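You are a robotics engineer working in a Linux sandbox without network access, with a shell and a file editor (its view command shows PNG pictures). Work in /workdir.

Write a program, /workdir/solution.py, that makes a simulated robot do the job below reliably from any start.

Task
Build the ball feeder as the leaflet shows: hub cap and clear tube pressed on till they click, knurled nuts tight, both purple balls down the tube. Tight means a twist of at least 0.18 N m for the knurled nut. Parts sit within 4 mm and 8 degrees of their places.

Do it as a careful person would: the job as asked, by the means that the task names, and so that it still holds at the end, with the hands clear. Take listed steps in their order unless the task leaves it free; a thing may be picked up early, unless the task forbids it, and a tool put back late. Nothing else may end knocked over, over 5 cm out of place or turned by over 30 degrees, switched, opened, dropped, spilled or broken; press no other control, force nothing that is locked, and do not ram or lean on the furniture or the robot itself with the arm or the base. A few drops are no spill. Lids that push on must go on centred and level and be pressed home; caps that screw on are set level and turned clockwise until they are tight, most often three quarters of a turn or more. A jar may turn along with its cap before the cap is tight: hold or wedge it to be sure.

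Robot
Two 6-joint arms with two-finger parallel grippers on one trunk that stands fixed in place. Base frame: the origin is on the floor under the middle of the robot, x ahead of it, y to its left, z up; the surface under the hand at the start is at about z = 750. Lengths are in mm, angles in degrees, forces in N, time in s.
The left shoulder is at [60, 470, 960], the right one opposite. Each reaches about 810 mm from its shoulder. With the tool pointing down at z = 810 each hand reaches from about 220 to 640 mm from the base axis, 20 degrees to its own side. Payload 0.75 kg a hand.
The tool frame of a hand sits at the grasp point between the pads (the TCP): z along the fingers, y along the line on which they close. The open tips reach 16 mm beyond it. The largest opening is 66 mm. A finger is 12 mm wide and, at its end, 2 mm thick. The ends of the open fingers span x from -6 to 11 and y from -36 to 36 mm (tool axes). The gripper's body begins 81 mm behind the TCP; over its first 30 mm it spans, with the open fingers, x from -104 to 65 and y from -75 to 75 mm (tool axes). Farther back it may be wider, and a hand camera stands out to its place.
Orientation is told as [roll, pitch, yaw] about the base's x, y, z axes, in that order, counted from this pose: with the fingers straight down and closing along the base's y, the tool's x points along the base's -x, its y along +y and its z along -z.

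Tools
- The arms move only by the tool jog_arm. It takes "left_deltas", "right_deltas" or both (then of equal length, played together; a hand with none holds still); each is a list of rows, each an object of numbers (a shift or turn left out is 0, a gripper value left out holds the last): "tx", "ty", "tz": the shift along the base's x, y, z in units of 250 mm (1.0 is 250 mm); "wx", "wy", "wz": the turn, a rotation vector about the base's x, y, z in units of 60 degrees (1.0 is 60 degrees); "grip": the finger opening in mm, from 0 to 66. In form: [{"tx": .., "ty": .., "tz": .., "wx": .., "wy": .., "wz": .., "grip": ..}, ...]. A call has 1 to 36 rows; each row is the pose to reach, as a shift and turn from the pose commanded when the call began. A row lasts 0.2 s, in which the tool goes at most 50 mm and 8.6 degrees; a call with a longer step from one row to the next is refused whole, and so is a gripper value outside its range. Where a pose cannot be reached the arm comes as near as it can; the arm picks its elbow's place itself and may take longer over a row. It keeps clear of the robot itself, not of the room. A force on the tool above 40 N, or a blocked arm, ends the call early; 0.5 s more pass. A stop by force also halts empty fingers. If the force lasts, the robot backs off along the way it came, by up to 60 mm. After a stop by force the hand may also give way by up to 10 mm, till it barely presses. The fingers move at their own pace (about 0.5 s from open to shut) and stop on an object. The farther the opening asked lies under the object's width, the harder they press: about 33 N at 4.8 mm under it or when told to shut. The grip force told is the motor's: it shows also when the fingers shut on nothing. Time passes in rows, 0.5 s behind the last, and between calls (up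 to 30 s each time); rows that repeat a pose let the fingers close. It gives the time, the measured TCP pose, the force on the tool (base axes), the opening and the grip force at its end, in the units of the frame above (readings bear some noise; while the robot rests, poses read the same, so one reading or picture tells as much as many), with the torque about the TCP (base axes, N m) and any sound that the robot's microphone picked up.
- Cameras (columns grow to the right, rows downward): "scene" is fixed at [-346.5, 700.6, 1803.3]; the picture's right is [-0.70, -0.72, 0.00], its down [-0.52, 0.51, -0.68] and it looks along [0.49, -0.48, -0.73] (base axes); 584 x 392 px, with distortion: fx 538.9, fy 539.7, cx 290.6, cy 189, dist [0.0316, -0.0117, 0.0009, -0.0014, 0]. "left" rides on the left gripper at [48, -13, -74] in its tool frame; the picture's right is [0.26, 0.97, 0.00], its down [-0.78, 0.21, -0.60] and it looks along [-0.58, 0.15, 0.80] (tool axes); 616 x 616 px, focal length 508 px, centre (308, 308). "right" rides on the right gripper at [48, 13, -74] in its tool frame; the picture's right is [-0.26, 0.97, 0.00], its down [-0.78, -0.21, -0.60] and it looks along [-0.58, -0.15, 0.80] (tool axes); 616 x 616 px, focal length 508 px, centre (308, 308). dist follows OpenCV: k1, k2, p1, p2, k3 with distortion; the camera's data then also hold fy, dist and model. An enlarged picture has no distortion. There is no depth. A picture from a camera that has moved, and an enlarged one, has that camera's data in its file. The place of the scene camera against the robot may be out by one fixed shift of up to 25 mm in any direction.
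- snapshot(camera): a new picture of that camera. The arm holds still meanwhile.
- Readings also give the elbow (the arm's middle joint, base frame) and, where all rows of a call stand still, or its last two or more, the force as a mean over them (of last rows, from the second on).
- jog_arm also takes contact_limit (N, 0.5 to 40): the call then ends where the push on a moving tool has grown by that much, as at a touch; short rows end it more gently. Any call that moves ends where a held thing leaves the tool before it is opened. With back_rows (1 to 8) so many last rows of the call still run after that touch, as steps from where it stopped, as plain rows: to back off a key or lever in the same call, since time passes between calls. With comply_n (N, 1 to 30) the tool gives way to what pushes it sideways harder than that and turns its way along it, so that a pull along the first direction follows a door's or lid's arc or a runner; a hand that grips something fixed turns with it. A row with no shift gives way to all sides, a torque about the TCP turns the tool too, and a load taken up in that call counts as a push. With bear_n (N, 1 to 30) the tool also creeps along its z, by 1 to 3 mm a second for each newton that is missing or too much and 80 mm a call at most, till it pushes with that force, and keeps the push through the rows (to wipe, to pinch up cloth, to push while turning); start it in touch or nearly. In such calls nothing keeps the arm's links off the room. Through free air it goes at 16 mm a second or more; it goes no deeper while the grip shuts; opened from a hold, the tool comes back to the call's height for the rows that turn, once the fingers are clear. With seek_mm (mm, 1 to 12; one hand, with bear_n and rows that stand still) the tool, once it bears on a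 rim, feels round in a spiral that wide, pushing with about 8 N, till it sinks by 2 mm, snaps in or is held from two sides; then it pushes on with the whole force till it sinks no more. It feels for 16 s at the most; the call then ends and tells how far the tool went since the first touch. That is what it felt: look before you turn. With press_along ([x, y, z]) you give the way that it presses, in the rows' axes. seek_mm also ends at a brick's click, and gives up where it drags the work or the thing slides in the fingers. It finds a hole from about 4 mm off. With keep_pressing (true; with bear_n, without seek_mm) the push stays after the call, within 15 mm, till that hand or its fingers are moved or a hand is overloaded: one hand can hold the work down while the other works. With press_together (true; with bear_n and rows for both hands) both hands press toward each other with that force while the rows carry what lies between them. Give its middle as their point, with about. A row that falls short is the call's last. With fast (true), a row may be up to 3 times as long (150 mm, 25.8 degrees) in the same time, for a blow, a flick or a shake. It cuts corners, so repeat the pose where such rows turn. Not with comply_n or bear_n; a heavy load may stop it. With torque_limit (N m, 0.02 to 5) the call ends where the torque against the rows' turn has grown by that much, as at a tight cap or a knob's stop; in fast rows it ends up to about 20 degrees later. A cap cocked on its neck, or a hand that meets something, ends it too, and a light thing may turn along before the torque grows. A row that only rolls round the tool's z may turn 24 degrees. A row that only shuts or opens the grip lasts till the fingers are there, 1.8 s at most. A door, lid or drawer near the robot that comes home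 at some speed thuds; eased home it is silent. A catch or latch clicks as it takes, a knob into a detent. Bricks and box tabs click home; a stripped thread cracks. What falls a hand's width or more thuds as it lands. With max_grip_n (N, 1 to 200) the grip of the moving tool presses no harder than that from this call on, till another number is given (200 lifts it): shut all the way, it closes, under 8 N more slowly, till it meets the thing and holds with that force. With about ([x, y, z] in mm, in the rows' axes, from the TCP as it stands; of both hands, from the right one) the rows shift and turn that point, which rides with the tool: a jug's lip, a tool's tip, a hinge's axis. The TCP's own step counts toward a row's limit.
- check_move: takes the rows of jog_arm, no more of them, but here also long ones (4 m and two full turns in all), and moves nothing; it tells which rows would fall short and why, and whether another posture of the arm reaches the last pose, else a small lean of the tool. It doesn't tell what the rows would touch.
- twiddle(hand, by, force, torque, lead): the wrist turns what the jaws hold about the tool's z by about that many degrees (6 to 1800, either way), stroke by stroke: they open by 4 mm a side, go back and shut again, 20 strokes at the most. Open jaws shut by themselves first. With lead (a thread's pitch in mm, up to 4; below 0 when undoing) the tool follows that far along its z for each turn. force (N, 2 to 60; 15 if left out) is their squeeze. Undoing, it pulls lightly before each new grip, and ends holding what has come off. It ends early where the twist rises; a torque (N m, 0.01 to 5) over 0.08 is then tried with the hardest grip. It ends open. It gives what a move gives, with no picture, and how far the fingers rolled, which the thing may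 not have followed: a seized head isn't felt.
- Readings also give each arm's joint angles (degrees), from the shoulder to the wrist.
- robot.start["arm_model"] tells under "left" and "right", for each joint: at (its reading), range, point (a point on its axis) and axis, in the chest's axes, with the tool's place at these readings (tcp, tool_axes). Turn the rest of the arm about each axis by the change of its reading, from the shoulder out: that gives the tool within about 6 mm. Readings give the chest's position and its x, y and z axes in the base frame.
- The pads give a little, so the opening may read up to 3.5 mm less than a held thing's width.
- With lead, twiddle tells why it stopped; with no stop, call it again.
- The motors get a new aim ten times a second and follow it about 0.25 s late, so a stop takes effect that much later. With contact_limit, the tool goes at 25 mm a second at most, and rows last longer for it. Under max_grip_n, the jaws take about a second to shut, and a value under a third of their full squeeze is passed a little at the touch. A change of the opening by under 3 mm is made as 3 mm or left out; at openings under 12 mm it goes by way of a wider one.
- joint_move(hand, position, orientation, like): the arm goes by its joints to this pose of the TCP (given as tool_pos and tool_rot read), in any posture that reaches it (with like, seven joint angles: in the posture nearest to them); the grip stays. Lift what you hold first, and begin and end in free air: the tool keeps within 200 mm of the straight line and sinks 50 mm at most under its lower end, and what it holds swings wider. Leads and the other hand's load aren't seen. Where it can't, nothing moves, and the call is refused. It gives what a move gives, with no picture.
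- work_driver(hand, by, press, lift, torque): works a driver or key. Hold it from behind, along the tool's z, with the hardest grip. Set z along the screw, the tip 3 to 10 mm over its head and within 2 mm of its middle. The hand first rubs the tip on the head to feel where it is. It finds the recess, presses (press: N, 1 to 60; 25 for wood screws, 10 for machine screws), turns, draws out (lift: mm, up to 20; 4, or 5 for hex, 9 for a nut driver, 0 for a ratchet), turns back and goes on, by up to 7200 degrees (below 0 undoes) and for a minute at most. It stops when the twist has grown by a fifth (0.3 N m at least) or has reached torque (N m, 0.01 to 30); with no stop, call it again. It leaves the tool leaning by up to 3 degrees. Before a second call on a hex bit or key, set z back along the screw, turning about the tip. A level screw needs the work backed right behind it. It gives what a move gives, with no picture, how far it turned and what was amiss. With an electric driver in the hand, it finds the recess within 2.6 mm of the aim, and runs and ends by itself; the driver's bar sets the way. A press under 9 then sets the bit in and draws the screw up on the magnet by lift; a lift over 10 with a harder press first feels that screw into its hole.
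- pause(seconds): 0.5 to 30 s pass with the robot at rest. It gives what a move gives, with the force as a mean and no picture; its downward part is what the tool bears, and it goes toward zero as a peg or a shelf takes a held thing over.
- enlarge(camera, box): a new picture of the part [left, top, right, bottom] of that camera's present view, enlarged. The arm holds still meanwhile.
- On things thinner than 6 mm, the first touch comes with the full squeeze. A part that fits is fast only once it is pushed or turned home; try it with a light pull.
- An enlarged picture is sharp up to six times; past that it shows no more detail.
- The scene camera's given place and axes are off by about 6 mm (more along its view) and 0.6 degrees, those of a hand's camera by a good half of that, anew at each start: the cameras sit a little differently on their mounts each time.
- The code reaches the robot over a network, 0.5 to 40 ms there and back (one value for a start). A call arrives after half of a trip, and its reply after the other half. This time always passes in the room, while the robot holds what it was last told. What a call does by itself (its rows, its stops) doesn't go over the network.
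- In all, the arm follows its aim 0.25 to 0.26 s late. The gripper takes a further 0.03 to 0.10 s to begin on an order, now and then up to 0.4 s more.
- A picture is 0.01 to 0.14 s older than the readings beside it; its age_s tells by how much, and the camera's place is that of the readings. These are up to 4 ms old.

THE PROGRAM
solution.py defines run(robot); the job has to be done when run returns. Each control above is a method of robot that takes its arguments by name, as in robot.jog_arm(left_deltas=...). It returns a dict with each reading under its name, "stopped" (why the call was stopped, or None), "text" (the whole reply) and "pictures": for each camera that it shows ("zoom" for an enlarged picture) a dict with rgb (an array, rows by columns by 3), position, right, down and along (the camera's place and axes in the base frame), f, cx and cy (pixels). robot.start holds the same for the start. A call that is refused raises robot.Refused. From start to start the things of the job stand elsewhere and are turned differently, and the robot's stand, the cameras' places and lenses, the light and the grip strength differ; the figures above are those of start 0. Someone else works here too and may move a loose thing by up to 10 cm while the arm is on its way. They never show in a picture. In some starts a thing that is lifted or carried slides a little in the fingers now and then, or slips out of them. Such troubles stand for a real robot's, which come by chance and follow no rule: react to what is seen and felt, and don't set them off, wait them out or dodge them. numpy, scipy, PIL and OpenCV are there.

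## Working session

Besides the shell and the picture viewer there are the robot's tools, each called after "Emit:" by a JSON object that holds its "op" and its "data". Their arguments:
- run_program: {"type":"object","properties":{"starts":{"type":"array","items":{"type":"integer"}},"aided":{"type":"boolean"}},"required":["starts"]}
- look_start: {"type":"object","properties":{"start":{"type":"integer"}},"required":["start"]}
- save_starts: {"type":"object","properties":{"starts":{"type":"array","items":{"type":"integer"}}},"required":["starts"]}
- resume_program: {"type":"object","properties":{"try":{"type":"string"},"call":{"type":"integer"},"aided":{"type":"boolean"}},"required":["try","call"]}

Start 0 reads:
time_s: 0.0
left_tool_pos: [318.6, 153.1, 1035.9]
left_tool_rot: [0.7, 0.5, -0.2]
left_contact_force: [0.5, -0.2, -0.2]
left_ft_torque: [0.01, -0.01, 0.01]
left_finger_gap: 66.0
left_grasp_force: 0.1
left_joint angles: [50.8, 10.3, 0.0, 81.4, 0.0, 89.2, 50.5]
left_elbow: [130.9, 383.0, 1244.8]
right_tool_pos: [326.2, -134.5, 1022.3]
right_tool_rot: [-0.7, 0.5, 0.2]
right_contact_force: [-0.7, 0.9, -0.1]
right_ft_torque: [0.0, -0.03, -0.04]
right_finger_gap: 66.0
right_grasp_force: 0.1
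right_joint angles: [51.6, 14.3, 0.0, 78.3, 0.0, 88.3, 51.3]
right_elbow: [142.2, -366.9, 1236.3]
chest position: [-0.1, -0.0, 960.0]
chest axes: [[1.0, -0.0002, 0.0], [0.0002, 1.0, 0.0], [0.0, 0.0, 1.0]]
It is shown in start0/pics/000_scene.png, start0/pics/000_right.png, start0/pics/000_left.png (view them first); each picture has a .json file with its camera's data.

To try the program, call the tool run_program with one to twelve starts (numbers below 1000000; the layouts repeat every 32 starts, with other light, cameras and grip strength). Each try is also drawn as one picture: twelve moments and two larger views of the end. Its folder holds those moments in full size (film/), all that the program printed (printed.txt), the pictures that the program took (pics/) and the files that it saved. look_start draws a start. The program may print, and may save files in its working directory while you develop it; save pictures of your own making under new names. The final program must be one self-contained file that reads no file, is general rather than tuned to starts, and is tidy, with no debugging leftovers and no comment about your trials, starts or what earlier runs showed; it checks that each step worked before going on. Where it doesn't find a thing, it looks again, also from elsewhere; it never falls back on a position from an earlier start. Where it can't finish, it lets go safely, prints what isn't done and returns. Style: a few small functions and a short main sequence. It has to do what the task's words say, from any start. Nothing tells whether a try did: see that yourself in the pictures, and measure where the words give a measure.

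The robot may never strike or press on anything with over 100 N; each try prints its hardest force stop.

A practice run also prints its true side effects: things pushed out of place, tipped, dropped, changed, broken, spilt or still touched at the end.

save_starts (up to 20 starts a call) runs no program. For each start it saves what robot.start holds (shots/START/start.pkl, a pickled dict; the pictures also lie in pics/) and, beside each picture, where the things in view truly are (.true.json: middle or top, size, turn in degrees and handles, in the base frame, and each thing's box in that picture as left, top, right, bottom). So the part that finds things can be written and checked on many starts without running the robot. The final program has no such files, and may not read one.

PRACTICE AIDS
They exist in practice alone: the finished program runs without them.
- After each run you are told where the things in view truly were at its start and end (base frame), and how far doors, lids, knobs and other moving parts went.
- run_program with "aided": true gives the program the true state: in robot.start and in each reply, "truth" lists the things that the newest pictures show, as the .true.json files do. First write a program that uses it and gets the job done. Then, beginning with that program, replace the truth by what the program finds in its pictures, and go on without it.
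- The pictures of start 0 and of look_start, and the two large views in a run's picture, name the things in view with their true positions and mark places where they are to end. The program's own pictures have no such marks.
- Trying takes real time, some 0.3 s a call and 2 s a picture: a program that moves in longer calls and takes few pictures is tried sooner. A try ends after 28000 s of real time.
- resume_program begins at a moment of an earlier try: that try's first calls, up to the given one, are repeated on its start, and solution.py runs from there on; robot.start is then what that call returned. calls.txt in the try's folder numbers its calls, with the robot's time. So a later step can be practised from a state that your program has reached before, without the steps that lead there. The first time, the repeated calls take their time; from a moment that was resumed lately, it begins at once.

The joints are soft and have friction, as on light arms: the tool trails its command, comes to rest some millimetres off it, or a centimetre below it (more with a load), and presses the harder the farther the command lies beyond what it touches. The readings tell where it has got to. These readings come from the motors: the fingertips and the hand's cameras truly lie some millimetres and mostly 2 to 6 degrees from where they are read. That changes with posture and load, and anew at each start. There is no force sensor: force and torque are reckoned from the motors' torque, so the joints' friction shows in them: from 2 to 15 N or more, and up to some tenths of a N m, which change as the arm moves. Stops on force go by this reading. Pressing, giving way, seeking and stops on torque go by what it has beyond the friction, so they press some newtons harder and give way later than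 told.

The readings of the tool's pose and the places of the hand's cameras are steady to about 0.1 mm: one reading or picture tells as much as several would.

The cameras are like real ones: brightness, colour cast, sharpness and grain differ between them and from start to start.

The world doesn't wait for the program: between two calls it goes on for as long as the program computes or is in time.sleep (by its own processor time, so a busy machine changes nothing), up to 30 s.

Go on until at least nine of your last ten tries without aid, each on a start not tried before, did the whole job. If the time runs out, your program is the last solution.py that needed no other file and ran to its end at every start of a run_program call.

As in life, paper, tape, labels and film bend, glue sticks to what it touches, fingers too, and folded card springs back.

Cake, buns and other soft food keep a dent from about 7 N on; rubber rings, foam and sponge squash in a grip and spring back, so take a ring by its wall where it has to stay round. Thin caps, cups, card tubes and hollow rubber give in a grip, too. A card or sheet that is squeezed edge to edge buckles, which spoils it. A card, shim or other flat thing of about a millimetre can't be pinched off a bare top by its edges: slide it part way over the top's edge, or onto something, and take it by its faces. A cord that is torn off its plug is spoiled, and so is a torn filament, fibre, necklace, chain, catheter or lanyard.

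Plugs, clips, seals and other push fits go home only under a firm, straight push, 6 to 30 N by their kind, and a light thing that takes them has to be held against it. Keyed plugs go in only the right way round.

```bash
cd /workdir; ls -laR . | head -50; for f in start0/pics/*.json; do echo $f; cat $f; echo; done; nproc; free -g; python3 --version; pip list 2>/dev/null
```

```text
.:
total 16
drwxr-xr-x  4 agent agent 4096 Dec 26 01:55 .
drwxr-xr-x 22 root  root  4096 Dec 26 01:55 ..
drwxr-xr-x  2 agent agent 4096 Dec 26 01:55 pics
drwxr-xr-x  3 agent agent 4096 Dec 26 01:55 start0

./pics:
total 8
drwxr-xr-x 2 agent agent 4096 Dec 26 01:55 .
drwxr-xr-x 4 agent agent 4096 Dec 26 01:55 ..

./start0:
total 12
drwxr-xr-x 3 agent agent 4096 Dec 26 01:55 .
drwxr-xr-x 4 agent agent 4096 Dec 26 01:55 ..
drwxr-xr-x 2 agent agent 4096 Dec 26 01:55 pics

./start0/pics:
total 1496
drwxr-xr-x 2 agent agent   4096 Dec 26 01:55 .
drwxr-xr-x 3 agent agent   4096 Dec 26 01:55 ..
-rw-r--r-- 1 agent agent    195 Jan  1  1970 000_left.json
-rw-r--r-- 1 agent agent 506552 Jan  1  1970 000_left.png
-rw-r--r-- 1 agent agent    199 Jan  1  1970 000_right.json
-rw-r--r-- 1 agent agent 604858 Jan  1  1970 000_right.png
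-rw-r--r-- 1 agent agent    277 Jan  1  1970 000_scene.json
-rw-r--r-- 1 agent agent 395860 Jan  1  1970 000_scene.png
start0/pics/000_left.json
{"position": [270.8, 139.7, 1110.8], "right": [-0.2537, 0.9672, 0.0135], "down": [0.7817, 0.1968, 0.5918], "along": [0.5698, 0.1606, -0.806], "f": 507.5, "cx": 308.0, "cy": 308.0, "age_s": 0.023}
start0/pics/000_right.json
{"position": [278.3, -120.9, 1096.8], "right": [0.2509, 0.9679, -0.0149], "down": [0.7819, -0.1935, 0.5925], "along": [0.5706, -0.1603, -0.8055], "f": 507.5, "cx": 308.0, "cy": 308.0, "age_s": 0.041}
start0/pics/000_scene.json
{"position": [-346.5, 700.6, 1803.3], "right": [-0.6991, -0.7151, 0.0], "down": [-0.5212, 0.5096, -0.6846], "along": [0.4895, -0.4786, -0.7289], "f": 538.9, "cx": 290.6, "cy": 189.0, "fy": 539.7, "dist": [0.0316, -0.0117, 0.0009, -0.0014, 0], "model": "radial", "age_s": 0.113}
2
               total        used        free      shared  buff/cache   available
Mem:               3           0           3           0           0           3
Swap:              0           0           0
Python 3.13.15
```

View /workdir/start0/pics/000_scene.png

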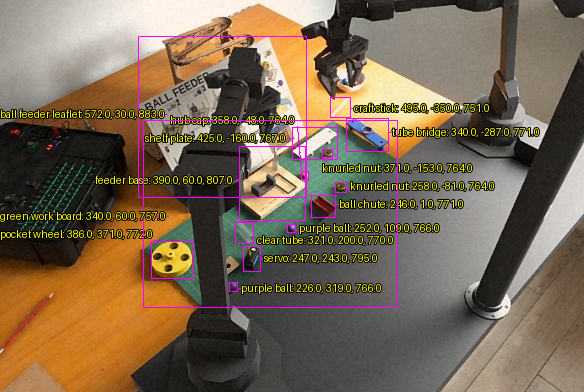

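View /workdir/start0/pics/000_right.png

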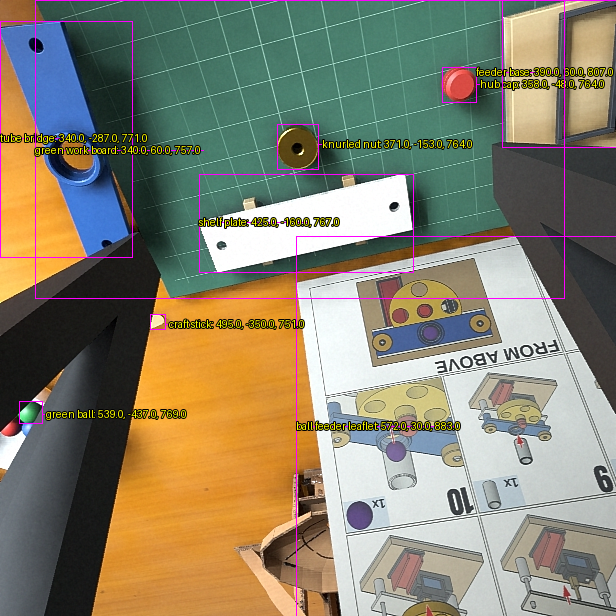

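View /workdir/start0/pics/000_left.png

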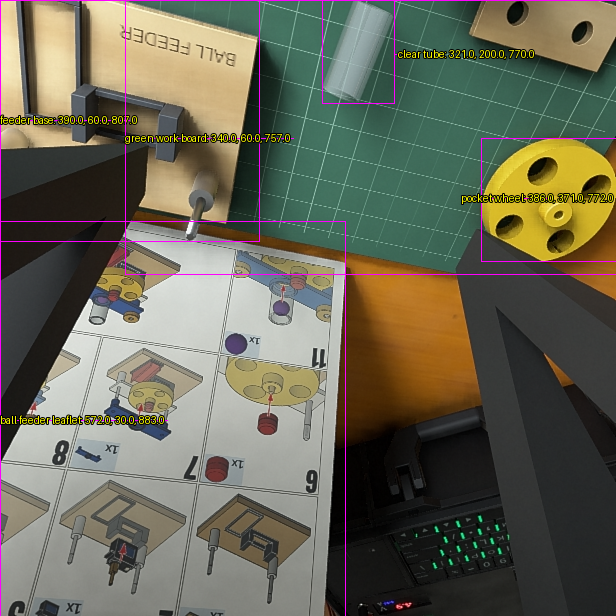

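Emit:
{"op": "save_starts", "data": {"starts": [0,1,2,3,4,5,6,7,8,9,10,11,12,13,14,15]}}

```text
shots/0: start.pkl, pics/000_scene.true.json, pics/000_right.true.json, pics/000_left.true.json
shots/1: start.pkl, pics/000_scene.true.json, pics/000_right.true.json, pics/000_left.true.json
shots/2: start.pkl, pics/000_scene.true.json, pics/000_right.true.json, pics/000_left.true.json
shots/3: start.pkl, pics/000_scene.true.json, pics/000_right.true.json, pics/000_left.true.json
shots/4: start.pkl, pics/000_scene.true.json, pics/000_right.true.json, pics/000_left.true.json
shots/5: start.pkl, pics/000_scene.true.json, pics/000_right.true.json, pics/000_left.true.json
shots/6: start.pkl, pics/000_scene.true.json, pics/000_right.true.json, pics/000_left.true.json
shots/7: start.pkl, pics/000_scene.true.json, pics/000_right.true.json, pics/000_left.true.json
shots/8: start.pkl, pics/000_scene.true.json, pics/000_right.true.json, pics/000_left.true.json
shots/9: start.pkl, pics/000_scene.true.json, pics/000_right.true.json, pics/000_left.true.json
shots/10: start.pkl, pics/000_scene.true.json, pics/000_right.true.json, pics/000_left.true.json
shots/11: start.pkl, pics/000_scene.true.json, pics/000_right.true.json, pics/000_left.true.json
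shots/12: start.pkl, pics/000_scene.true.json, pics/000_right.true.json, pics/000_left.true.json
shots/13: start.pkl, pics/000_scene.true.json, pics/000_right.true.json, pics/000_left.true.json
shots/14: start.pkl, pics/000_scene.true.json, pics/000_right.true.json, pics/000_left.true.json
shots/15: start.pkl, pics/000_scene.true.json, pics/000_right.true.json, pics/000_left.true.json
```

```bash
cd /workdir; ls -R shots | head -30; ls pics | head; python3 -c "
import numpy, scipy, cv2, PIL; print(numpy.__version__, scipy.__version__, cv2.__version__, PIL.__version__)"; python3 -c "import matplotlib" ; python3 -c "import numba"; python3 -c "import torch"; python3 -c "import sklearn"; which gcc g++ cc
```

```text
shots:
0
1
10
11
12
13
14
15
2
3
4
5
6
7
8
9

shots/0:
pics
start.pkl

shots/0/pics:
000_left.json
000_left.png
000_left.true.json
000_right.json
000_right.png
000_right.true.json
000_scene.json
2.3.5 1.16.1 4.12.0 12.3.0Traceback (most recent call last):
  File "<string>", line 1, in <module>
    import matplotlib
ModuleNotFoundError: No module named 'matplotlib'
Traceback (most recent call last):
  File "<string>", line 1, in <module>
    import numba
ModuleNotFoundError: No module named 'numba'
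Traceback (most recent call last):
  File "<string>", line 1, in <module>
    import torch
ModuleNotFoundError: No module named 'torch'
Traceback (most recent call last):
  File "<string>", line 1, in <module>
    import sklearn
ModuleNotFoundError: No module named 'sklearn'
which: no gcc in (/usr/local/sbin:/usr/local/bin:/usr/sbin:/usr/bin:/sbin:/bin)
which: no g++ in (/usr/local/sbin:/usr/local/bin:/usr/sbin:/usr/bin:/sbin:/bin)
which: no cc in (/usr/local/sbin:/usr/local/bin:/usr/sbin:/usr/bin:/sbin:/bin)
```

```bash
cd /workdir; cat shots/0/pics/000_scene.true.json; echo; python3 -c "
import pickle
d=pickle.load(open('shots/0/start.pkl','rb'))
for k,v in d.items():
    if k=='pictures':
        for c,p in v.items(): print(c,{a:(b if a!='rgb' else b.shape) for a,b in p.items()})
    else: print(k,':',v)
"
```

```text
{"time_s": 0.0, "things": [{"name": "servo", "centre": [247.0, 243.0, 795.0], "size": [54.0, 20.0, 76.0], "yaw": 115.0, "tilt": 0, "foot_top_z": [757.0, 833.0], "box": [243, 246, 260, 271]}, {"name": "ball chute", "centre": [246.0, 1.0, 771.0], "size": [27.0, 66.0, 28.0], "yaw": 82.0, "tilt": 0, "foot_top_z": [757.0, 785.0], "box": [311, 195, 335, 217]}, {"name": "shelf plate", "centre": [425.0, -160.0, 767.0], "size": [144.0, 40.0, 5.0], "yaw": -90.0, "tilt": 0, "foot_top_z": [765.0, 770.0], "box": [292, 127, 337, 159]}, {"name": "pocket wheel", "centre": [386.0, 371.0, 772.0], "size": [91.0, 91.0, 30.0], "yaw": 42.0, "tilt": 0, "foot_top_z": [757.0, 787.0], "box": [151, 241, 192, 278]}, {"name": "tube bridge", "centre": [340.0, -287.0, 771.0], "size": [144.0, 34.0, 35.0], "yaw": -9.0, "tilt": 3, "foot_top_z": [749.0, 793.0], "box": [346, 118, 388, 151]}, {"name": "purple ball", "centre": [252.0, 109.0, 766.0], "size": [19.0, 19.0, 19.0], "yaw": -154.0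, "tilt": 0, "foot_top_z": [757.0, 776.0], "box": [287, 224, 295, 232]}, {"name": "purple ball", "centre": [226.0, 319.0, 766.0], "size": [19.0, 19.0, 19.0], "yaw": -16.0, "tilt": 0, "foot_top_z": [757.0, 776.0], "box": [229, 282, 237, 291]}, {"name": "knurled nut", "centre": [258.0, -81.0, 764.0], "size": [26.0, 26.0, 14.0], "yaw": 32.0, "tilt": 0, "foot_top_z": [757.0, 771.0], "box": [335, 182, 346, 192]}, {"name": "knurled nut", "centre": [371.0, -153.0, 764.0], "size": [26.0, 26.0, 14.0], "yaw": -88.0, "tilt": 0, "foot_top_z": [757.0, 771.0], "box": [322, 149, 332, 157]}, {"name": "hub cap", "centre": [358.0, -48.0, 764.0], "size": [18.0, 18.0, 14.0], "yaw": -9.0, "tilt": 0, "foot_top_z": [757.0, 771.0], "box": [301, 171, 308, 179]}, {"name": "clear tube", "centre": [321.0, 200.0, 770.0], "size": [26.0, 26.0, 52.0], "yaw": 77.0, "tilt": 90, "foot_top_z": [757.0, 783.0], "box": [235, 222, 253, 243]}, {"name": "feeder base", "centre": [390.0, 60.0, 807.0], "size": [160.0, 124.0, 99.0], "yaw": -90.0, "tilt": 0, "foot_top_z": [757.0, 856.0], "box": [239, 146, 305, 220]}, {"name": "green work board", "centre": [340.0, 60.0, 757.0], "size": [680.0, 250.0, 15.0], "yaw": -90.0, "tilt": 0, "foot_top_z": [750.0, 765.0], "box": [143, 120, 397, 307]}, {"name": "ball feeder leaflet", "centre": [572.0, 30.0, 883.0], "size": [420.0, 193.0, 265.0], "yaw": -90.0, "tilt": 0, "foot_top_z": [750.0, 1015.0], "box": [138, 36, 306, 197]}, {"name": "craft stick", "centre": [495.0, -350.0, 751.0], "size": [114.0, 10.0, 2.0], "yaw": -78.0, "tilt": 0, "foot_top_z": [750.0, 752.0], "box": [330, 97, 350, 117]}, {"name": "green ball", "centre": [539.0, -437.0, 769.0], "size": [19.0, 19.0, 19.0], "yaw": 90.0, "tilt": 85, "foot_top_z": [759.0, 779.0]}]}
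stopped : None
text : time_s: 0.0
left_tool_pos: [318.6, 153.1, 1035.9]
left_tool_rot: [0.7, 0.5, -0.2]
left_contact_force: [0.5, -0.2, -0.2]
left_ft_torque: [0.01, -0.01, 0.01]
left_finger_gap: 66.0
left_grasp_force: 0.1
left_joint angles: [50.8, 10.3, 0.0, 81.4, 0.0, 89.2, 50.5]
left_elbow: [130.9, 383.0, 1244.8]
right_tool_pos: [326.2, -134.5, 1022.3]
right_tool_rot: [-0.7, 0.5, 0.2]
right_contact_force: [-0.7, 0.9, -0.1]
right_ft_torque: [0.0, -0.03, -0.04]
right_finger_gap: 66.0
right_grasp_force: 0.1
right_joint angles: [51.6, 14.3, 0.0, 78.3, 0.0, 88.3, 51.3]
right_elbow: [142.2, -366.9, 1236.3]
chest position: [-0.1, -0.0, 960.0]
chest axes: [[1.0, -0.0002, 0.0], [0.0002, 1.0, 0.0], [0.0, 0.0, 1.0]]
time_s : 0.0
left_tool_pos : [318.6, 153.1, 1035.9]
left_tool_rot : [0.7, 0.5, -0.2]
left_contact_force : [0.5, -0.2, -0.2]
left_ft_torque : [0.01, -0.01, 0.01]
left_finger_gap : 66.0
left_grasp_force : 0.1
left_joint angles : [50.8, 10.3, 0.0, 81.4, 0.0, 89.2, 50.5]
left_elbow : [130.9, 383.0, 1244.8]
right_tool_pos : [326.2, -134.5, 1022.3]
right_tool_rot : [-0.7, 0.5, 0.2]
right_contact_force : [-0.7, 0.9, -0.1]
right_ft_torque : [0.0, -0.03, -0.04]
right_finger_gap : 66.0
right_grasp_force : 0.1
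right_joint angles : [51.6, 14.3, 0.0, 78.3, 0.0, 88.3, 51.3]
right_elbow : [142.2, -366.9, 1236.3]
chest position : [-0.1, -0.0, 960.0]
chest axes : [[1.0, -0.0002, 0.0], [0.0002, 1.0, 0.0], [0.0, 0.0, 1.0]]
scene {'position': array([-346.5,  700.6, 1803.3]), 'right': array([-0.6991, -0.7151,  0.    ]), 'down': array([-0.5212,  0.5096, -0.6846]), 'along': array([ 0.4895, -0.4786, -0.7289]), 'f': 538.9, 'cx': 290.6, 'cy': 189.0, 'fy': 539.7, 'dist': array([ 0.0316, -0.0117,  0.0009, -0.0014,  0.    ]), 'model': 'radial', 'age_s': 0.113, 'rgb': (392, 584, 3)}
right {'position': array([ 278.3, -120.9, 1096.8]), 'right': array([ 0.2509,  0.9679, -0.0149]), 'down': array([ 0.7819, -0.1935,  0.5925]), 'along': array([ 0.5706, -0.1603, -0.8055]), 'f': 507.5, 'cx': 308.0, 'cy': 308.0, 'age_s': 0.041, 'rgb': (616, 616, 3)}
left {'position': array([ 270.8,  139.7, 1110.8]), 'right': array([-0.2537,  0.9672,  0.0135]), 'down': array([0.7817, 0.1968, 0.5918]), 'along': array([ 0.5698,  0.1606, -0.806 ]), 'f': 507.5, 'cx': 308.0, 'cy': 308.0, 'age_s': 0.023, 'rgb': (616, 616, 3)}
arm_model : {'left': {'at': [50.78, 10.27, 0.0, 81.42, 0.01, 89.2, 50.52], 'range': [[-175.0, 175.0], [-104.0, 70.0], [0.0, 0.0], [2.0, 178.0], [-175.0, 175.0], [-105.0, 126.0], [-175.0, 175.0]], 'point': [[60.0, 470.0, -48.0], [60.0, 470.0, 0.0], [60.0, 470.0, 0.0], [130.9, 383.2, 284.6], [257.3, 228.3, 278.7], [320.5, 150.9, 275.7], [319.4, 152.1, 171.0]], 'axis': [[0.0, 0.0, -1.0], [0.7747, 0.6323, 0.0], [0.0, 0.0, 0.0], [0.7747, 0.6323, 0.0], [-0.6321, 0.7744, 0.0295], [0.7747, 0.6323, -0.0002], [0.01, -0.0119, 0.9999]], 'slides': [False, False, False, False, False, False, False], 'tcp': [318.6, 153.2, 76.0], 'tool_axes': [[-1.0, 0.0036, 0.0092], [0.0037, 0.9999, 0.0118], [-0.0092, 0.0119, -0.9999]]}, 'right':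 {'at': [51.6, 14.32, 0.0, 78.32, -0.03, 88.28, 51.34], 'range': [[-175.0, 175.0], [-104.0, 70.0], [0.0, 0.0], [2.0, 178.0], [-175.0, 175.0], [-105.0, 126.0], [-175.0, 175.0]], 'point': [[60.0, -470.0, -48.1], [60.0, -470.0, 0.0], [60.0, -470.0, 0.0], [141.9, -366.6, 276.0], [266.0, -210.1, 266.8], [328.1, -131.8, 262.2], [327.1, -133.1, 157.4]], 'axis': [[0.0, 0.0, 1.0], [-0.7837, 0.6212, 0.0], [0.0, 0.0, 0.0], [-0.7837, 0.6212, 0.0], [0.6205, 0.7828, -0.046], [-0.7837, 0.6212, -0.0005], [-0.0095, -0.0128, -0.9999]], 'slides': [False, False, False, False, False, False, False], 'tcp': [326.3, -134.4, 62.4], 'tool_axes': [[-1.0, -0.0037, 0.0088], [-0.0038, 0.9999, -0.0128], [-0.0087, -0.0128, -0.9999]]}}
```

```bash
cd /workdir; cat > solution.py <<'E'
import numpy as np
def run(robot):
    print(dir(robot))
    print(robot.start.get('truth'))
    r=robot.enlarge(camera='scene', box=[130,30,320,200])
    print(r['text'])
    r=robot.enlarge(camera='scene', box=[230,110,400,250])
    r=robot.enlarge(camera='scene', box=[140,200,310,310])
    # raise and tilt to read the leaflet
    rows=[{'tx':-0.3*i/8,'ty':-0.4*i/8,'tz':0.15*i/8,'wy':-0.4*i/8} for i in range(1,9)]
    rows2=[{'ty':-0.5*i/8} for i in range(1,9)]
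    r=robot.jog_arm(left_deltas=rows,right_deltas=rows2)
    print(r['text'], r.keys(), r['pictures'].keys())
    r=robot.snapshot(camera='left')
    print(r['text'])
    for b in ([0,0,308,308],[308,0,616,308],[0,308,308,616],[308,308,616,616],[154,154,462,462]):
        r=robot.enlarge(camera='left', box=b)
        print({k:(v if k!='rgb' else v.shape) for k,v in r['pictures']['zoom'].items()})
E
python3 - <<'E'
import json,glob
for s in range(16):
    T={}
    for c in ('scene','left','right'):
        d=json.load(open(f'/workdir/shots/{s}/pics/000_{c}.true.json'))
        for t in d['things']:
            T[(t['name'],tuple(t['centre']))]=t
    print('---',s)
    for k,t in sorted(T.items()):
        print('  ',t['name'],t['centre'],t['size'],t['yaw'],t['tilt'],t['foot_top_z'], {a:b for a,b in t.items() if a not in('name','centre','size','yaw','tilt','foot_top_z','box')} or '')
    if s>=4: break
E
```

```text
--- 0
   ball chute [246.0, 1.0, 771.0] [27.0, 66.0, 28.0] 82.0 0 [757.0, 785.0] 
   ball feeder leaflet [572.0, 30.0, 883.0] [420.0, 193.0, 265.0] -90.0 0 [750.0, 1015.0] 
   clear tube [321.0, 200.0, 770.0] [26.0, 26.0, 52.0] 77.0 90 [757.0, 783.0] 
   craft stick [495.0, -350.0, 751.0] [114.0, 10.0, 2.0] -78.0 0 [750.0, 752.0] 
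   feeder base [390.0, 60.0, 807.0] [160.0, 124.0, 99.0] -90.0 0 [757.0, 856.0] 
   green ball [539.0, -437.0, 769.0] [19.0, 19.0, 19.0] 90.0 85 [759.0, 779.0] 
   green work board [340.0, 60.0, 757.0] [680.0, 250.0, 15.0] -90.0 0 [750.0, 765.0] 
   hub cap [358.0, -48.0, 764.0] [18.0, 18.0, 14.0] -9.0 0 [757.0, 771.0] 
   knurled nut [258.0, -81.0, 764.0] [26.0, 26.0, 14.0] 32.0 0 [757.0, 771.0] 
   knurled nut [371.0, -153.0, 764.0] [26.0, 26.0, 14.0] -88.0 0 [757.0, 771.0] 
   pocket wheel [386.0, 371.0, 772.0] [91.0, 91.0, 30.0] 42.0 0 [757.0, 787.0] 
   purple ball [226.0, 319.0, 766.0] [19.0, 19.0, 19.0] -16.0 0 [757.0, 776.0] 
   purple ball [252.0, 109.0, 766.0] [19.0, 19.0, 19.0] -154.0 0 [757.0, 776.0] 
   servo [247.0, 243.0, 795.0] [54.0, 20.0, 76.0] 115.0 0 [757.0, 833.0] 
   shelf plate [425.0, -160.0, 767.0] [144.0, 40.0, 5.0] -90.0 0 [765.0, 770.0] 
   tube bridge [340.0, -287.0, 771.0] [144.0, 34.0, 35.0] -9.0 3 [749.0, 793.0] 
--- 1
   ball chute [396.0, 142.0, 771.0] [27.0, 66.0, 28.0] -2.0 0 [757.0, 785.0] 
   ball feeder leaflet [622.0, -120.0, 883.0] [420.0, 193.0, 265.0] -90.0 0 [750.0, 1015.0] 
   clear tube [274.0, -287.0, 770.0] [26.0, 26.0, 52.0] 67.0 90 [757.0, 783.0] 
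   craft stick [545.0, -500.0, 751.0] [114.0, 10.0, 2.0] -78.0 0 [750.0, 752.0] 
   feeder base [440.0, -90.0, 807.0] [160.0, 124.0, 99.0] -90.0 0 [757.0, 856.0] 
   green ball [589.0, -587.0, 769.0] [19.0, 19.0, 19.0] 90.0 85 [759.0, 779.0] 
   green work board [390.0, -90.0, 757.0] [680.0, 250.0, 15.0] -90.0 0 [750.0, 765.0] 
   hub cap [324.0, -13.0, 764.0] [18.0, 18.0, 14.0] -156.0 0 [757.0, 771.0] 
   knurled nut [270.0, -154.0, 764.0] [26.0, 26.0, 14.0] -154.0 0 [757.0, 771.0] 
   knurled nut [308.0, -205.0, 764.0] [26.0, 26.0, 14.0] -169.0 0 [757.0, 771.0] 
   pocket wheel [439.0, 265.0, 770.0] [91.0, 91.0, 30.0] -115.0 7 [748.0, 792.0] 
   purple ball [322.0, 200.0, 774.0] [19.0, 19.0, 19.0] 165.0 0 [765.0, 784.0] 
   purple ball [439.0, 133.0, 766.0] [19.0, 19.0, 19.0] -112.0 0 [757.0, 776.0] 
   servo [330.0, -59.0, 795.0] [54.0, 20.0, 76.0] -156.0 0 [757.0, 833.0] 
   shelf plate [475.0, -310.0, 767.0] [144.0, 40.0, 5.0] -90.0 0 [765.0, 770.0] 
   tube bridge [402.0, -310.0, 774.0] [144.0, 34.0, 35.0] -90.0 0 [757.0, 792.0] 
--- 2
   ball chute [321.0, 216.0, 771.0] [27.0, 66.0, 28.0] 81.0 0 [757.0, 785.0] 
   ball dish [595.0, -450.0, 768.0] [102.0, 99.0, 36.0] -90.0 0 [750.0, 786.0] 
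   ball feeder leaflet [622.0, 30.0, 883.0] [420.0, 193.0, 265.0] -90.0 0 [750.0, 1015.0] 
   blue ball [608.0, -445.0, 769.0] [19.0, 19.0, 19.0] 90.0 44 [753.0, 785.0] 
   clear tube [408.0, -126.0, 770.0] [26.0, 26.0, 52.0] 3.0 90 [757.0, 783.0] 
   craft stick [545.0, -350.0, 751.0] [114.0, 10.0, 2.0] -78.0 0 [750.0, 752.0] 
   feeder base [440.0, 60.0, 807.0] [160.0, 124.0, 99.0] -90.0 0 [757.0, 856.0] 
   green work board [390.0, 60.0, 757.0] [680.0, 250.0, 15.0] -90.0 0 [750.0, 765.0] 
   hub cap [318.0, -108.0, 764.0] [18.0, 18.0, 14.0] -128.0 0 [757.0, 771.0] 
   knurled nut [293.0, -166.0, 764.0] [26.0, 26.0, 14.0] 144.0 0 [757.0, 771.0] 
   knurled nut [320.0, 101.0, 764.0] [26.0, 26.0, 14.0] 124.0 0 [757.0, 771.0] 
   pocket wheel [431.0, 377.0, 772.0] [91.0, 91.0, 30.0] 58.0 0 [757.0, 787.0] 
   purple ball [344.0, 2.0, 766.0] [19.0, 19.0, 19.0] -166.0 0 [757.0, 776.0] 
   servo [424.0, 223.0, 795.0] [54.0, 20.0, 76.0] 153.0 0 [757.0, 833.0] 
   shelf plate [475.0, -160.0, 767.0] [144.0, 40.0, 5.0] -90.0 0 [765.0, 770.0] 
   tube bridge [359.0, -279.0, 771.0] [144.0, 34.0, 35.0] -81.0 3 [750.0, 793.0] 
--- 3
   ball chute [336.0, 0.0, 771.0] [27.0, 66.0, 28.0] -151.0 0 [757.0, 785.0] 
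   ball feeder leaflet [672.0, -20.0, 883.0] [420.0, 193.0, 265.0] -90.0 0 [750.0, 1015.0] 
   clear tube [367.0, 93.0, 770.0] [26.0, 26.0, 52.0] -7.0 90 [757.0, 783.0] 
   craft stick [595.0, -400.0, 751.0] [114.0, 10.0, 2.0] -78.0 0 [750.0, 752.0] 
   feeder base [490.0, 10.0, 807.0] [160.0, 124.0, 99.0] -90.0 0 [757.0, 856.0] 
   green work board [440.0, 10.0, 757.0] [680.0, 250.0, 15.0] -90.0 0 [750.0, 765.0] 
   hub cap [459.0, 204.0, 764.0] [18.0, 18.0, 14.0] 43.0 0 [757.0, 771.0] 
   knurled nut [322.0, -134.0, 764.0] [26.0, 26.0, 14.0] -13.0 0 [757.0, 771.0] 
   knurled nut [331.0, -240.0, 764.0] [26.0, 26.0, 14.0] 7.0 0 [757.0, 771.0] 
   pocket wheel [490.0, 308.0, 772.0] [91.0, 91.0, 30.0] 151.0 0 [757.0, 787.0] 
   purple ball [319.0, 178.0, 766.0] [19.0, 19.0, 19.0] -139.0 0 [757.0, 776.0] 
   purple ball [455.0, 145.0, 766.0] [19.0, 19.0, 19.0] -133.0 0 [757.0, 776.0] 
   servo [510.0, 155.0, 795.0] [54.0, 20.0, 76.0] -90.0 0 [757.0, 833.0] 
   shelf plate [525.0, -210.0, 767.0] [144.0, 40.0, 5.0] -90.0 0 [765.0, 770.0] 
   tube bridge [438.0, -251.0, 774.0] [144.0, 34.0, 35.0] 81.0 0 [757.0, 792.0] 
--- 4
   ball chute [416.0, 196.0, 771.0] [27.0, 66.0, 28.0] 168.0 0 [757.0, 785.0] 
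   ball feeder leaflet [622.0, 30.0, 883.0] [420.0, 193.0, 265.0] -90.0 0 [750.0, 1015.0] 
   clear tube [383.0, -53.0, 770.0] [26.0, 26.0, 52.0] 13.0 90 [757.0, 783.0] 
   craft stick [545.0, -350.0, 751.0] [114.0, 10.0, 2.0] -78.0 0 [750.0, 752.0] 
   feeder base [440.0, 60.0, 807.0] [160.0, 124.0, 99.0] -90.0 0 [757.0, 856.0] 
   green ball [589.0, -437.0, 769.0] [19.0, 19.0, 19.0] 90.0 85 [759.0, 779.0] 
   green work board [390.0, 60.0, 757.0] [680.0, 250.0, 15.0] -90.0 0 [750.0, 765.0] 
   hub cap [337.0, -189.0, 764.0] [18.0, 18.0, 14.0] 70.0 0 [757.0, 771.0] 
   knurled nut [291.0, 13.0, 764.0] [26.0, 26.0, 14.0] -61.0 0 [757.0, 771.0] 
   knurled nut [407.0, -238.0, 764.0] [26.0, 26.0, 14.0] 22.0 0 [757.0, 771.0] 
   pocket wheel [450.0, 410.0, 771.0] [91.0, 91.0, 30.0] -41.0 7 [748.0, 794.0] 
   purple ball [300.0, 104.0, 766.0] [19.0, 19.0, 19.0] 96.0 0 [757.0, 776.0] 
   purple ball [500.0, 181.0, 766.0] [19.0, 19.0, 19.0] 77.0 0 [757.0, 776.0] 
   servo [269.0, 164.0, 795.0] [54.0, 20.0, 76.0] 79.0 0 [757.0, 833.0] 
   shelf plate [475.0, -160.0, 767.0] [144.0, 40.0, 5.0] -90.0 0 [765.0, 770.0] 
   tube bridge [274.0, -110.0, 774.0] [144.0, 34.0, 35.0] -85.0 0 [757.0, 792.0] 
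```

Emit:
{"op": "run_program", "data": {"starts": [0], "aided": true}}

```text
start 0: the program ran to its end; ended at 3 s after 10 calls; force stops 0; side effects: none; picture: runs/002_start0/film.png
truly, at the start (base frame, mm): servo middle [247.0, 243.0, 795.0], turned 115.0 degrees; ball chute middle [246.0, 1.0, 771.0], turned 82.0 degrees; shelf plate middle [425.0, -160.0, 767.0], turned -90.0 degrees; pocket wheel middle [386.0, 371.0, 772.0], turned 42.0 degrees; tube bridge middle [340.0, -287.0, 771.0], turned -9.0 degrees; purple ball middle [252.0, 109.0, 766.0], turned -154.0 degrees; purple ball middle [226.0, 319.0, 766.0], turned -16.0 degrees; knurled nut middle [258.0, -81.0, 764.0], turned 32.0 degrees; knurled nut middle [371.0, -153.0, 764.0], turned -88.0 degrees; hub cap middle [358.0, -48.0, 764.0], turned -9.0 degrees; clear tube middle [321.0, 200.0, 770.0], turned 77.0 degrees; feeder base middle [390.0, 60.0, 807.0], turned -90.0 degrees; green work board middle [340.0, 60.0, 757.0], turned -90.0 degrees; ball feeder leaflet middle [572.0, 30.0, 883.0], turned -90.0 degrees; craft stick middle [495.0, -350.0, 751.0], turned -78.0 degrees; green ball middle [539.0, -437.0, 769.0], turned 90.0 degrees
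truly, at the end (base frame, mm): servo middle [247.0, 243.0, 795.0], turned 115.0 degrees; ball chute middle [246.0, 1.0, 771.0], turned 82.0 degrees; shelf plate middle [425.0, -160.0, 767.0], turned -90.0 degrees; pocket wheel middle [386.0, 371.0, 772.0], turned 42.0 degrees; tube bridge middle [340.0, -287.0, 771.0], turned -9.0 degrees; purple ball middle [252.0, 109.0, 766.0], turned -154.0 degrees; knurled nut middle [258.0, -81.0, 764.0], turned 32.0 degrees; knurled nut middle [371.0, -153.0, 764.0], turned -88.0 degrees; hub cap middle [358.0, -48.0, 764.0], turned -9.0 degrees; clear tube middle [321.0, 200.0, 770.0], turned 77.0 degrees; green work board middle [340.0, 60.0, 757.0], turned -90.0 degrees; craft stick middle [495.0, -350.0, 751.0], turned -78.0 degrees; feeder base middle [390.0, 60.0, 807.0], turned -90.0 degrees; green ball middle [539.0, -437.0, 769.0], turned 90.0 degrees; yellow ball middle [532.0, -456.0, 769.0], turned -90.0 degrees; ball dish middle [545.0, -450.0, 768.0], turned -90.0 degrees
e: [-1.6, 4.5, -1.9]
left_ft_torque: [-0.06, 0.02, -0.04]
left_finger_gap: 66.0
left_grasp_force: 0.2
left_joint angles: [76.1, 14.4, 0.0, 71.7, -23.1, 88.9, 75.0]
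left_elbow: [92.0, 342.2, 1236.2]
right_tool_pos: [327.7, -257.2, 1022.3]
right_tool_rot: [-0.9, 1.0, 0.2]
right_contact_force: [3.3, 2.9, 0.8]
right_ft_torque: [-0.04, 0.11, -0.04]
right_finger_gap: 66.0
right_grasp_force: 0.1
right_joint angles: [38.6, -1.9, 0.0, 99.6, -0.1, 83.7, 38.3]
right_elbow: [99.0, -439.1, 1262.2]
left joints allow a turn about the tool's z of: [250.0, -100.0]
right joints allow a turn about the tool's z of: [130.0, -210.0]
chest position: [-0.1, -0.0, 960.0]
chest axes: [[1.0, 0.0, 0.0], [0.0, 1.0, 0.0], [0.0, 0.0, 1.0]] dict_keys(['stopped', 'text', 'time_s', 'left_tool_pos', 'left_tool_rot', 'left_contact_force', 'left_ft_torque', 'left_finger_gap', 'left_grasp_force', 'left_joint angles', 'left_elbow', 'right_tool_pos', 'right_tool_rot', 'right_contact_force', 'right_ft_torque', 'right_finger_gap', 'right_grasp_force', 'right_joint angles', 'right_elbow', "left joints allow a turn about the tool's z of", "right joints allow a turn about the tool's z of", 'chest position', 'chest axes', 'truth', 'pictures']) dict_keys([])
taken
{'position': array([ 169.3,   40.6, 1121.8]), 'right': array([-0.2308,  0.9693, -0.0857]), 'down': array([0.4715, 0.1885, 0.8615]), 'along': array([ 0.8511,  0.1584, -0.5005]), 'f': 1015.0, 'cx': 616.0, 'cy': 616.0, 'age_s': 0.023, 'rgb': (616, 616, 3)}
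{'position': array([ 169.3,   40.7, 1121.8]), 'right': array([-0.2308,  0.9693, -0.0857]), 'down': array([0.4712, 0.1885, 0.8616]), 'along': array([ 0.8513,  0.1584, -0.5002]), 'f': 1015.0, 'cx': 0.0, 'cy': 616.0, 'age_s': 0.029, 'rgb': (616, 616, 3)}
{'position': array([ 169.3,   40.7, 1121.8]), 'right': array([-0.2308,  0.9693, -0.0857]), 'down': array([0.4711, 0.1884, 0.8617]), 'along': array([ 0.8514,  0.1585, -0.5001]), 'f': 1015.0, 'cx': 616.0, 'cy': 0.0, 'age_s': 0.026, 'rgb': (616, 616, 3)}
{'position': array([ 169.3,   40.7, 1121.8]), 'right': array([-0.2308,  0.9693, -0.0857]), 'down': array([0.471 , 0.1884, 0.8618]), 'along': array([ 0.8514,  0.1585, -0.5   ]), 'f': 1015.0, 'cx': 0.0, 'cy': 0.0, 'age_s': 0.043, 'rgb': (616, 616, 3)}
{'position': array([ 169.4,   40.7, 1121.8]), 'right': array([-0.2308,  0.9693, -0.0857]), 'down': array([0.471 , 0.1884, 0.8618]), 'along': array([ 0.8514,  0.1585, -0.4999]), 'f': 1015.0, 'cx': 308.0, 'cy': 308.0, 'age_s': 0.039, 'rgb': (616, 616, 3)}
```

```bash
cd /workdir; ls -R runs/002_start0; cat runs/002_start0/calls.txt | cut -c1-200; head -c 1200 runs/002_start0/printed.txt
```

```text
runs/002_start0:
calls.txt
film
film.png
pics
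printed.txt
solution.py

runs/002_start0/film:
00_0s.png
01_0s.png
02_0s.png
03_0s.png
04_0s.png
05_0s.png
06_3s.png
07_3s.png
08_3s.png
09_3s.png
10_3s.png
11_3s.png

runs/002_start0/pics:
000_left.json
000_left.png
000_right.json
000_right.png
000_scene.json
000_scene.png
001_zoom.json
001_zoom.png
002_zoom.json
002_zoom.png
003_zoom.json
003_zoom.png
005_left.json
005_left.png
006_zoom.json
006_zoom.png
007_zoom.json
007_zoom.png
008_zoom.json
008_zoom.png
009_zoom.json
009_zoom.png
010_zoom.json
010_zoom.png
1 0.1 s enlarge
2 0.1 s enlarge
3 0.1 s enlarge
4 2.3 s jog_arm
5 2.4 s snapshot
6 2.4 s enlarge
7 2.4 s enlarge
8 2.5 s enlarge
9 2.5 s enlarge
10 2.5 s enlarge
['Refused', '__class__', '__delattr__', '__dict__', '__dir__', '__doc__', '__eq__', '__firstlineno__', '__format__', '__ge__', '__getattr__', '__getattribute__', '__getstate__', '__gt__', '__hash__', '__init__', '__init_subclass__', '__le__', '__lt__', '__module__', '__ne__', '__new__', '__reduce__', '__reduce_ex__', '__repr__', '__setattr__', '__sizeof__', '__static_attributes__', '__str__', '__subclasshook__', '__weakref__', '_answer', '_n', 'start']
[{'name': 'servo', 'centre': [247.0, 243.0, 795.0], 'size': [54.0, 20.0, 76.0], 'yaw': 115.0, 'tilt': 0, 'foot_top_z': [757.0, 833.0]}, {'name': 'ball chute', 'centre': [246.0, 1.0, 771.0], 'size': [27.0, 66.0, 28.0], 'yaw': 82.0, 'tilt': 0, 'foot_top_z': [757.0, 785.0]}, {'name': 'shelf plate', 'centre': [425.0, -160.0, 767.0], 'size': [144.0, 40.0, 5.0], 'yaw': -90.0, 'tilt': 0, 'foot_top_z': [765.0, 770.0]}, {'name': 'pocket wheel', 'centre': [386.0, 371.0, 772.0], 'size': [91.0, 91.0, 30.0], 'yaw': 42.0, 'tilt': 0, 'foot_top_z': [757.0, 787.0]}, {'name': 'tube bridge', 'centre': [340.0, -287.0, 771.0], 'size': [144.0, 34.0, 35.0], 'yaw': -9.0, 'tilt':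 3, 'foot_top_z': [749.0, 793.0]}, {'name': 'purple ball', 'centre': [252.0, 109
```

View /workdir/runs/002_start0/film.png

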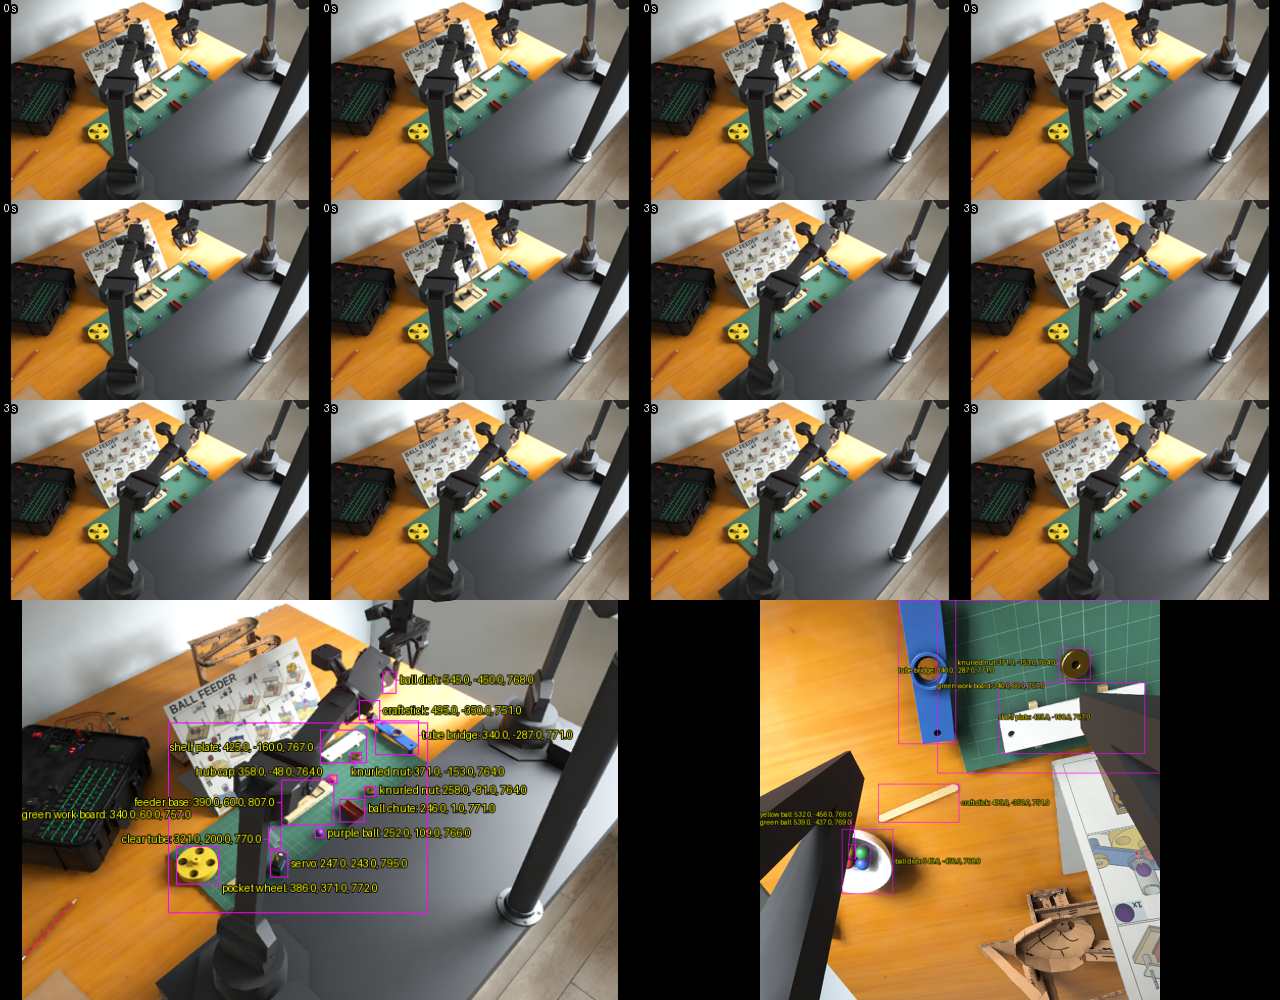

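```bash
cd /workdir; mkdir -p tmp; python3 -c "
from PIL import Image
p='runs/002_start0/pics/'
im=Image.new('RGB',(1232,1232))
for i,n in enumerate(['006','007','008','009']):
    im.paste(Image.open(p+n+'_zoom.png'),((i%2)*616,(i//2)*616))
im.rotate(180).save('tmp/a.png')
"
```

```text
(no output)
```

View /workdir/tmp/a.png

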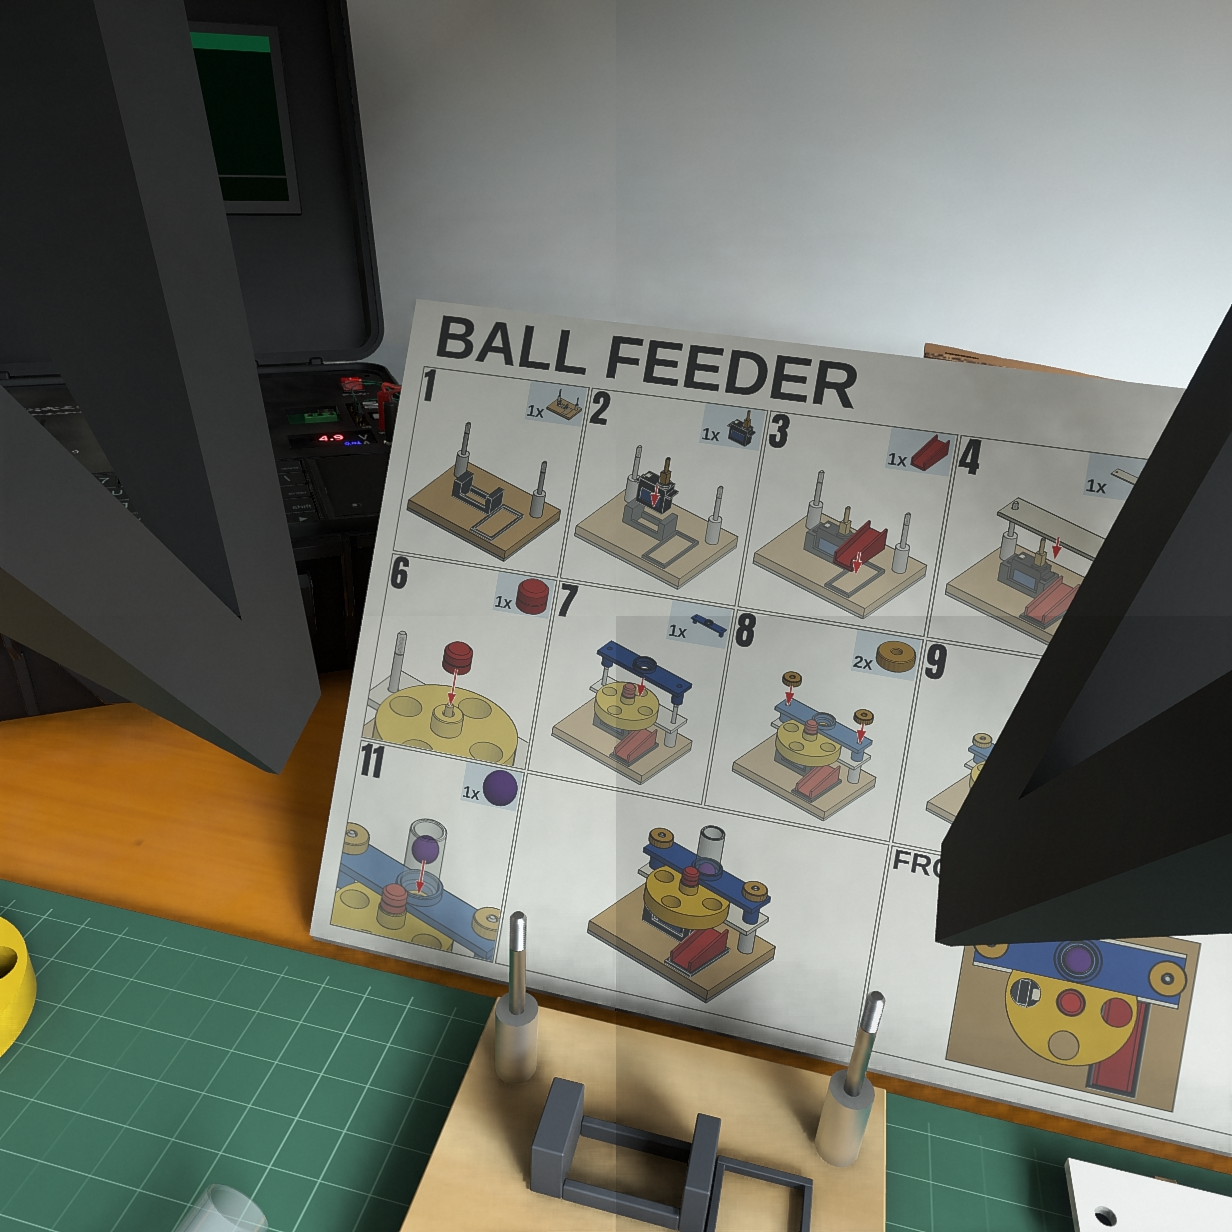

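```bash
cd /workdir; mkdir -p dev; cat > dev/lib0.py <<'E'
import numpy as np
from scipy.spatial.transform import Rotation as Rot
R0=np.diag([-1.,1,-1])
def rot_of(rpy): return Rot.from_euler('xyz',rpy,degrees=True).as_matrix()@R0
class Arm:
    def __init__(s,robot,side):
        s.r=robot; s.side=side
        s.p=np.array(robot.start[side+'_tool_pos'],float); s.R=rot_of(robot.start[side+'_tool_rot'])
    def go(s,p=None,rpy=None,grip=None,step=40,**kw):
        p=s.p if p is None else np.array(p,float); R=s.R if rpy is None else rot_of(rpy)
        d=p-s.p; w=Rot.from_matrix(R@s.R.T).as_rotvec(degrees=True)
        n=int(max(1,np.ceil(np.linalg.norm(d)/step),np.ceil(np.linalg.norm(w)/8)))
        rows=[]
        for i in range(1,n+1):
            a=i/n
            row=dict(zip(('tx','ty','tz','wx','wy','wz'),map(float,[*(d*a/250),*(w*a/60)])))
            if grip is not None: row['grip']=grip
            rows.append(row)
        r=s.r.jog_arm(**{s.side+'_deltas':rows},**kw)
        s.p=p; s.R=R
        return r
def proj(pic,P):
    d=np.array(P,float)-pic['position']
    return np.array([pic['cx']+pic['f']*d@pic['right']/(d@pic['along']),pic['cy']+pic['f']*d@pic['down']/(d@pic['along'])])
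E
cat dev/lib0.py > solution.py; cat >> solution.py <<'E'
def run(robot):
    L=Arm(robot,'left'); R=Arm(robot,'right')
    R.go([330,-300,1030])
    for y in (170,30,-110):
        r=L.go([300,y,1060],[0,-30,-15])
        print(r['text'][:400])
        r=robot.snapshot(camera='left')
        for j in range(3):
          for i in range(2):
            r=robot.enlarge(camera='left', box=[170+i*140,60+j*130,170+i*140+150,60+j*130+150])
E
```

```text
(no output)
```

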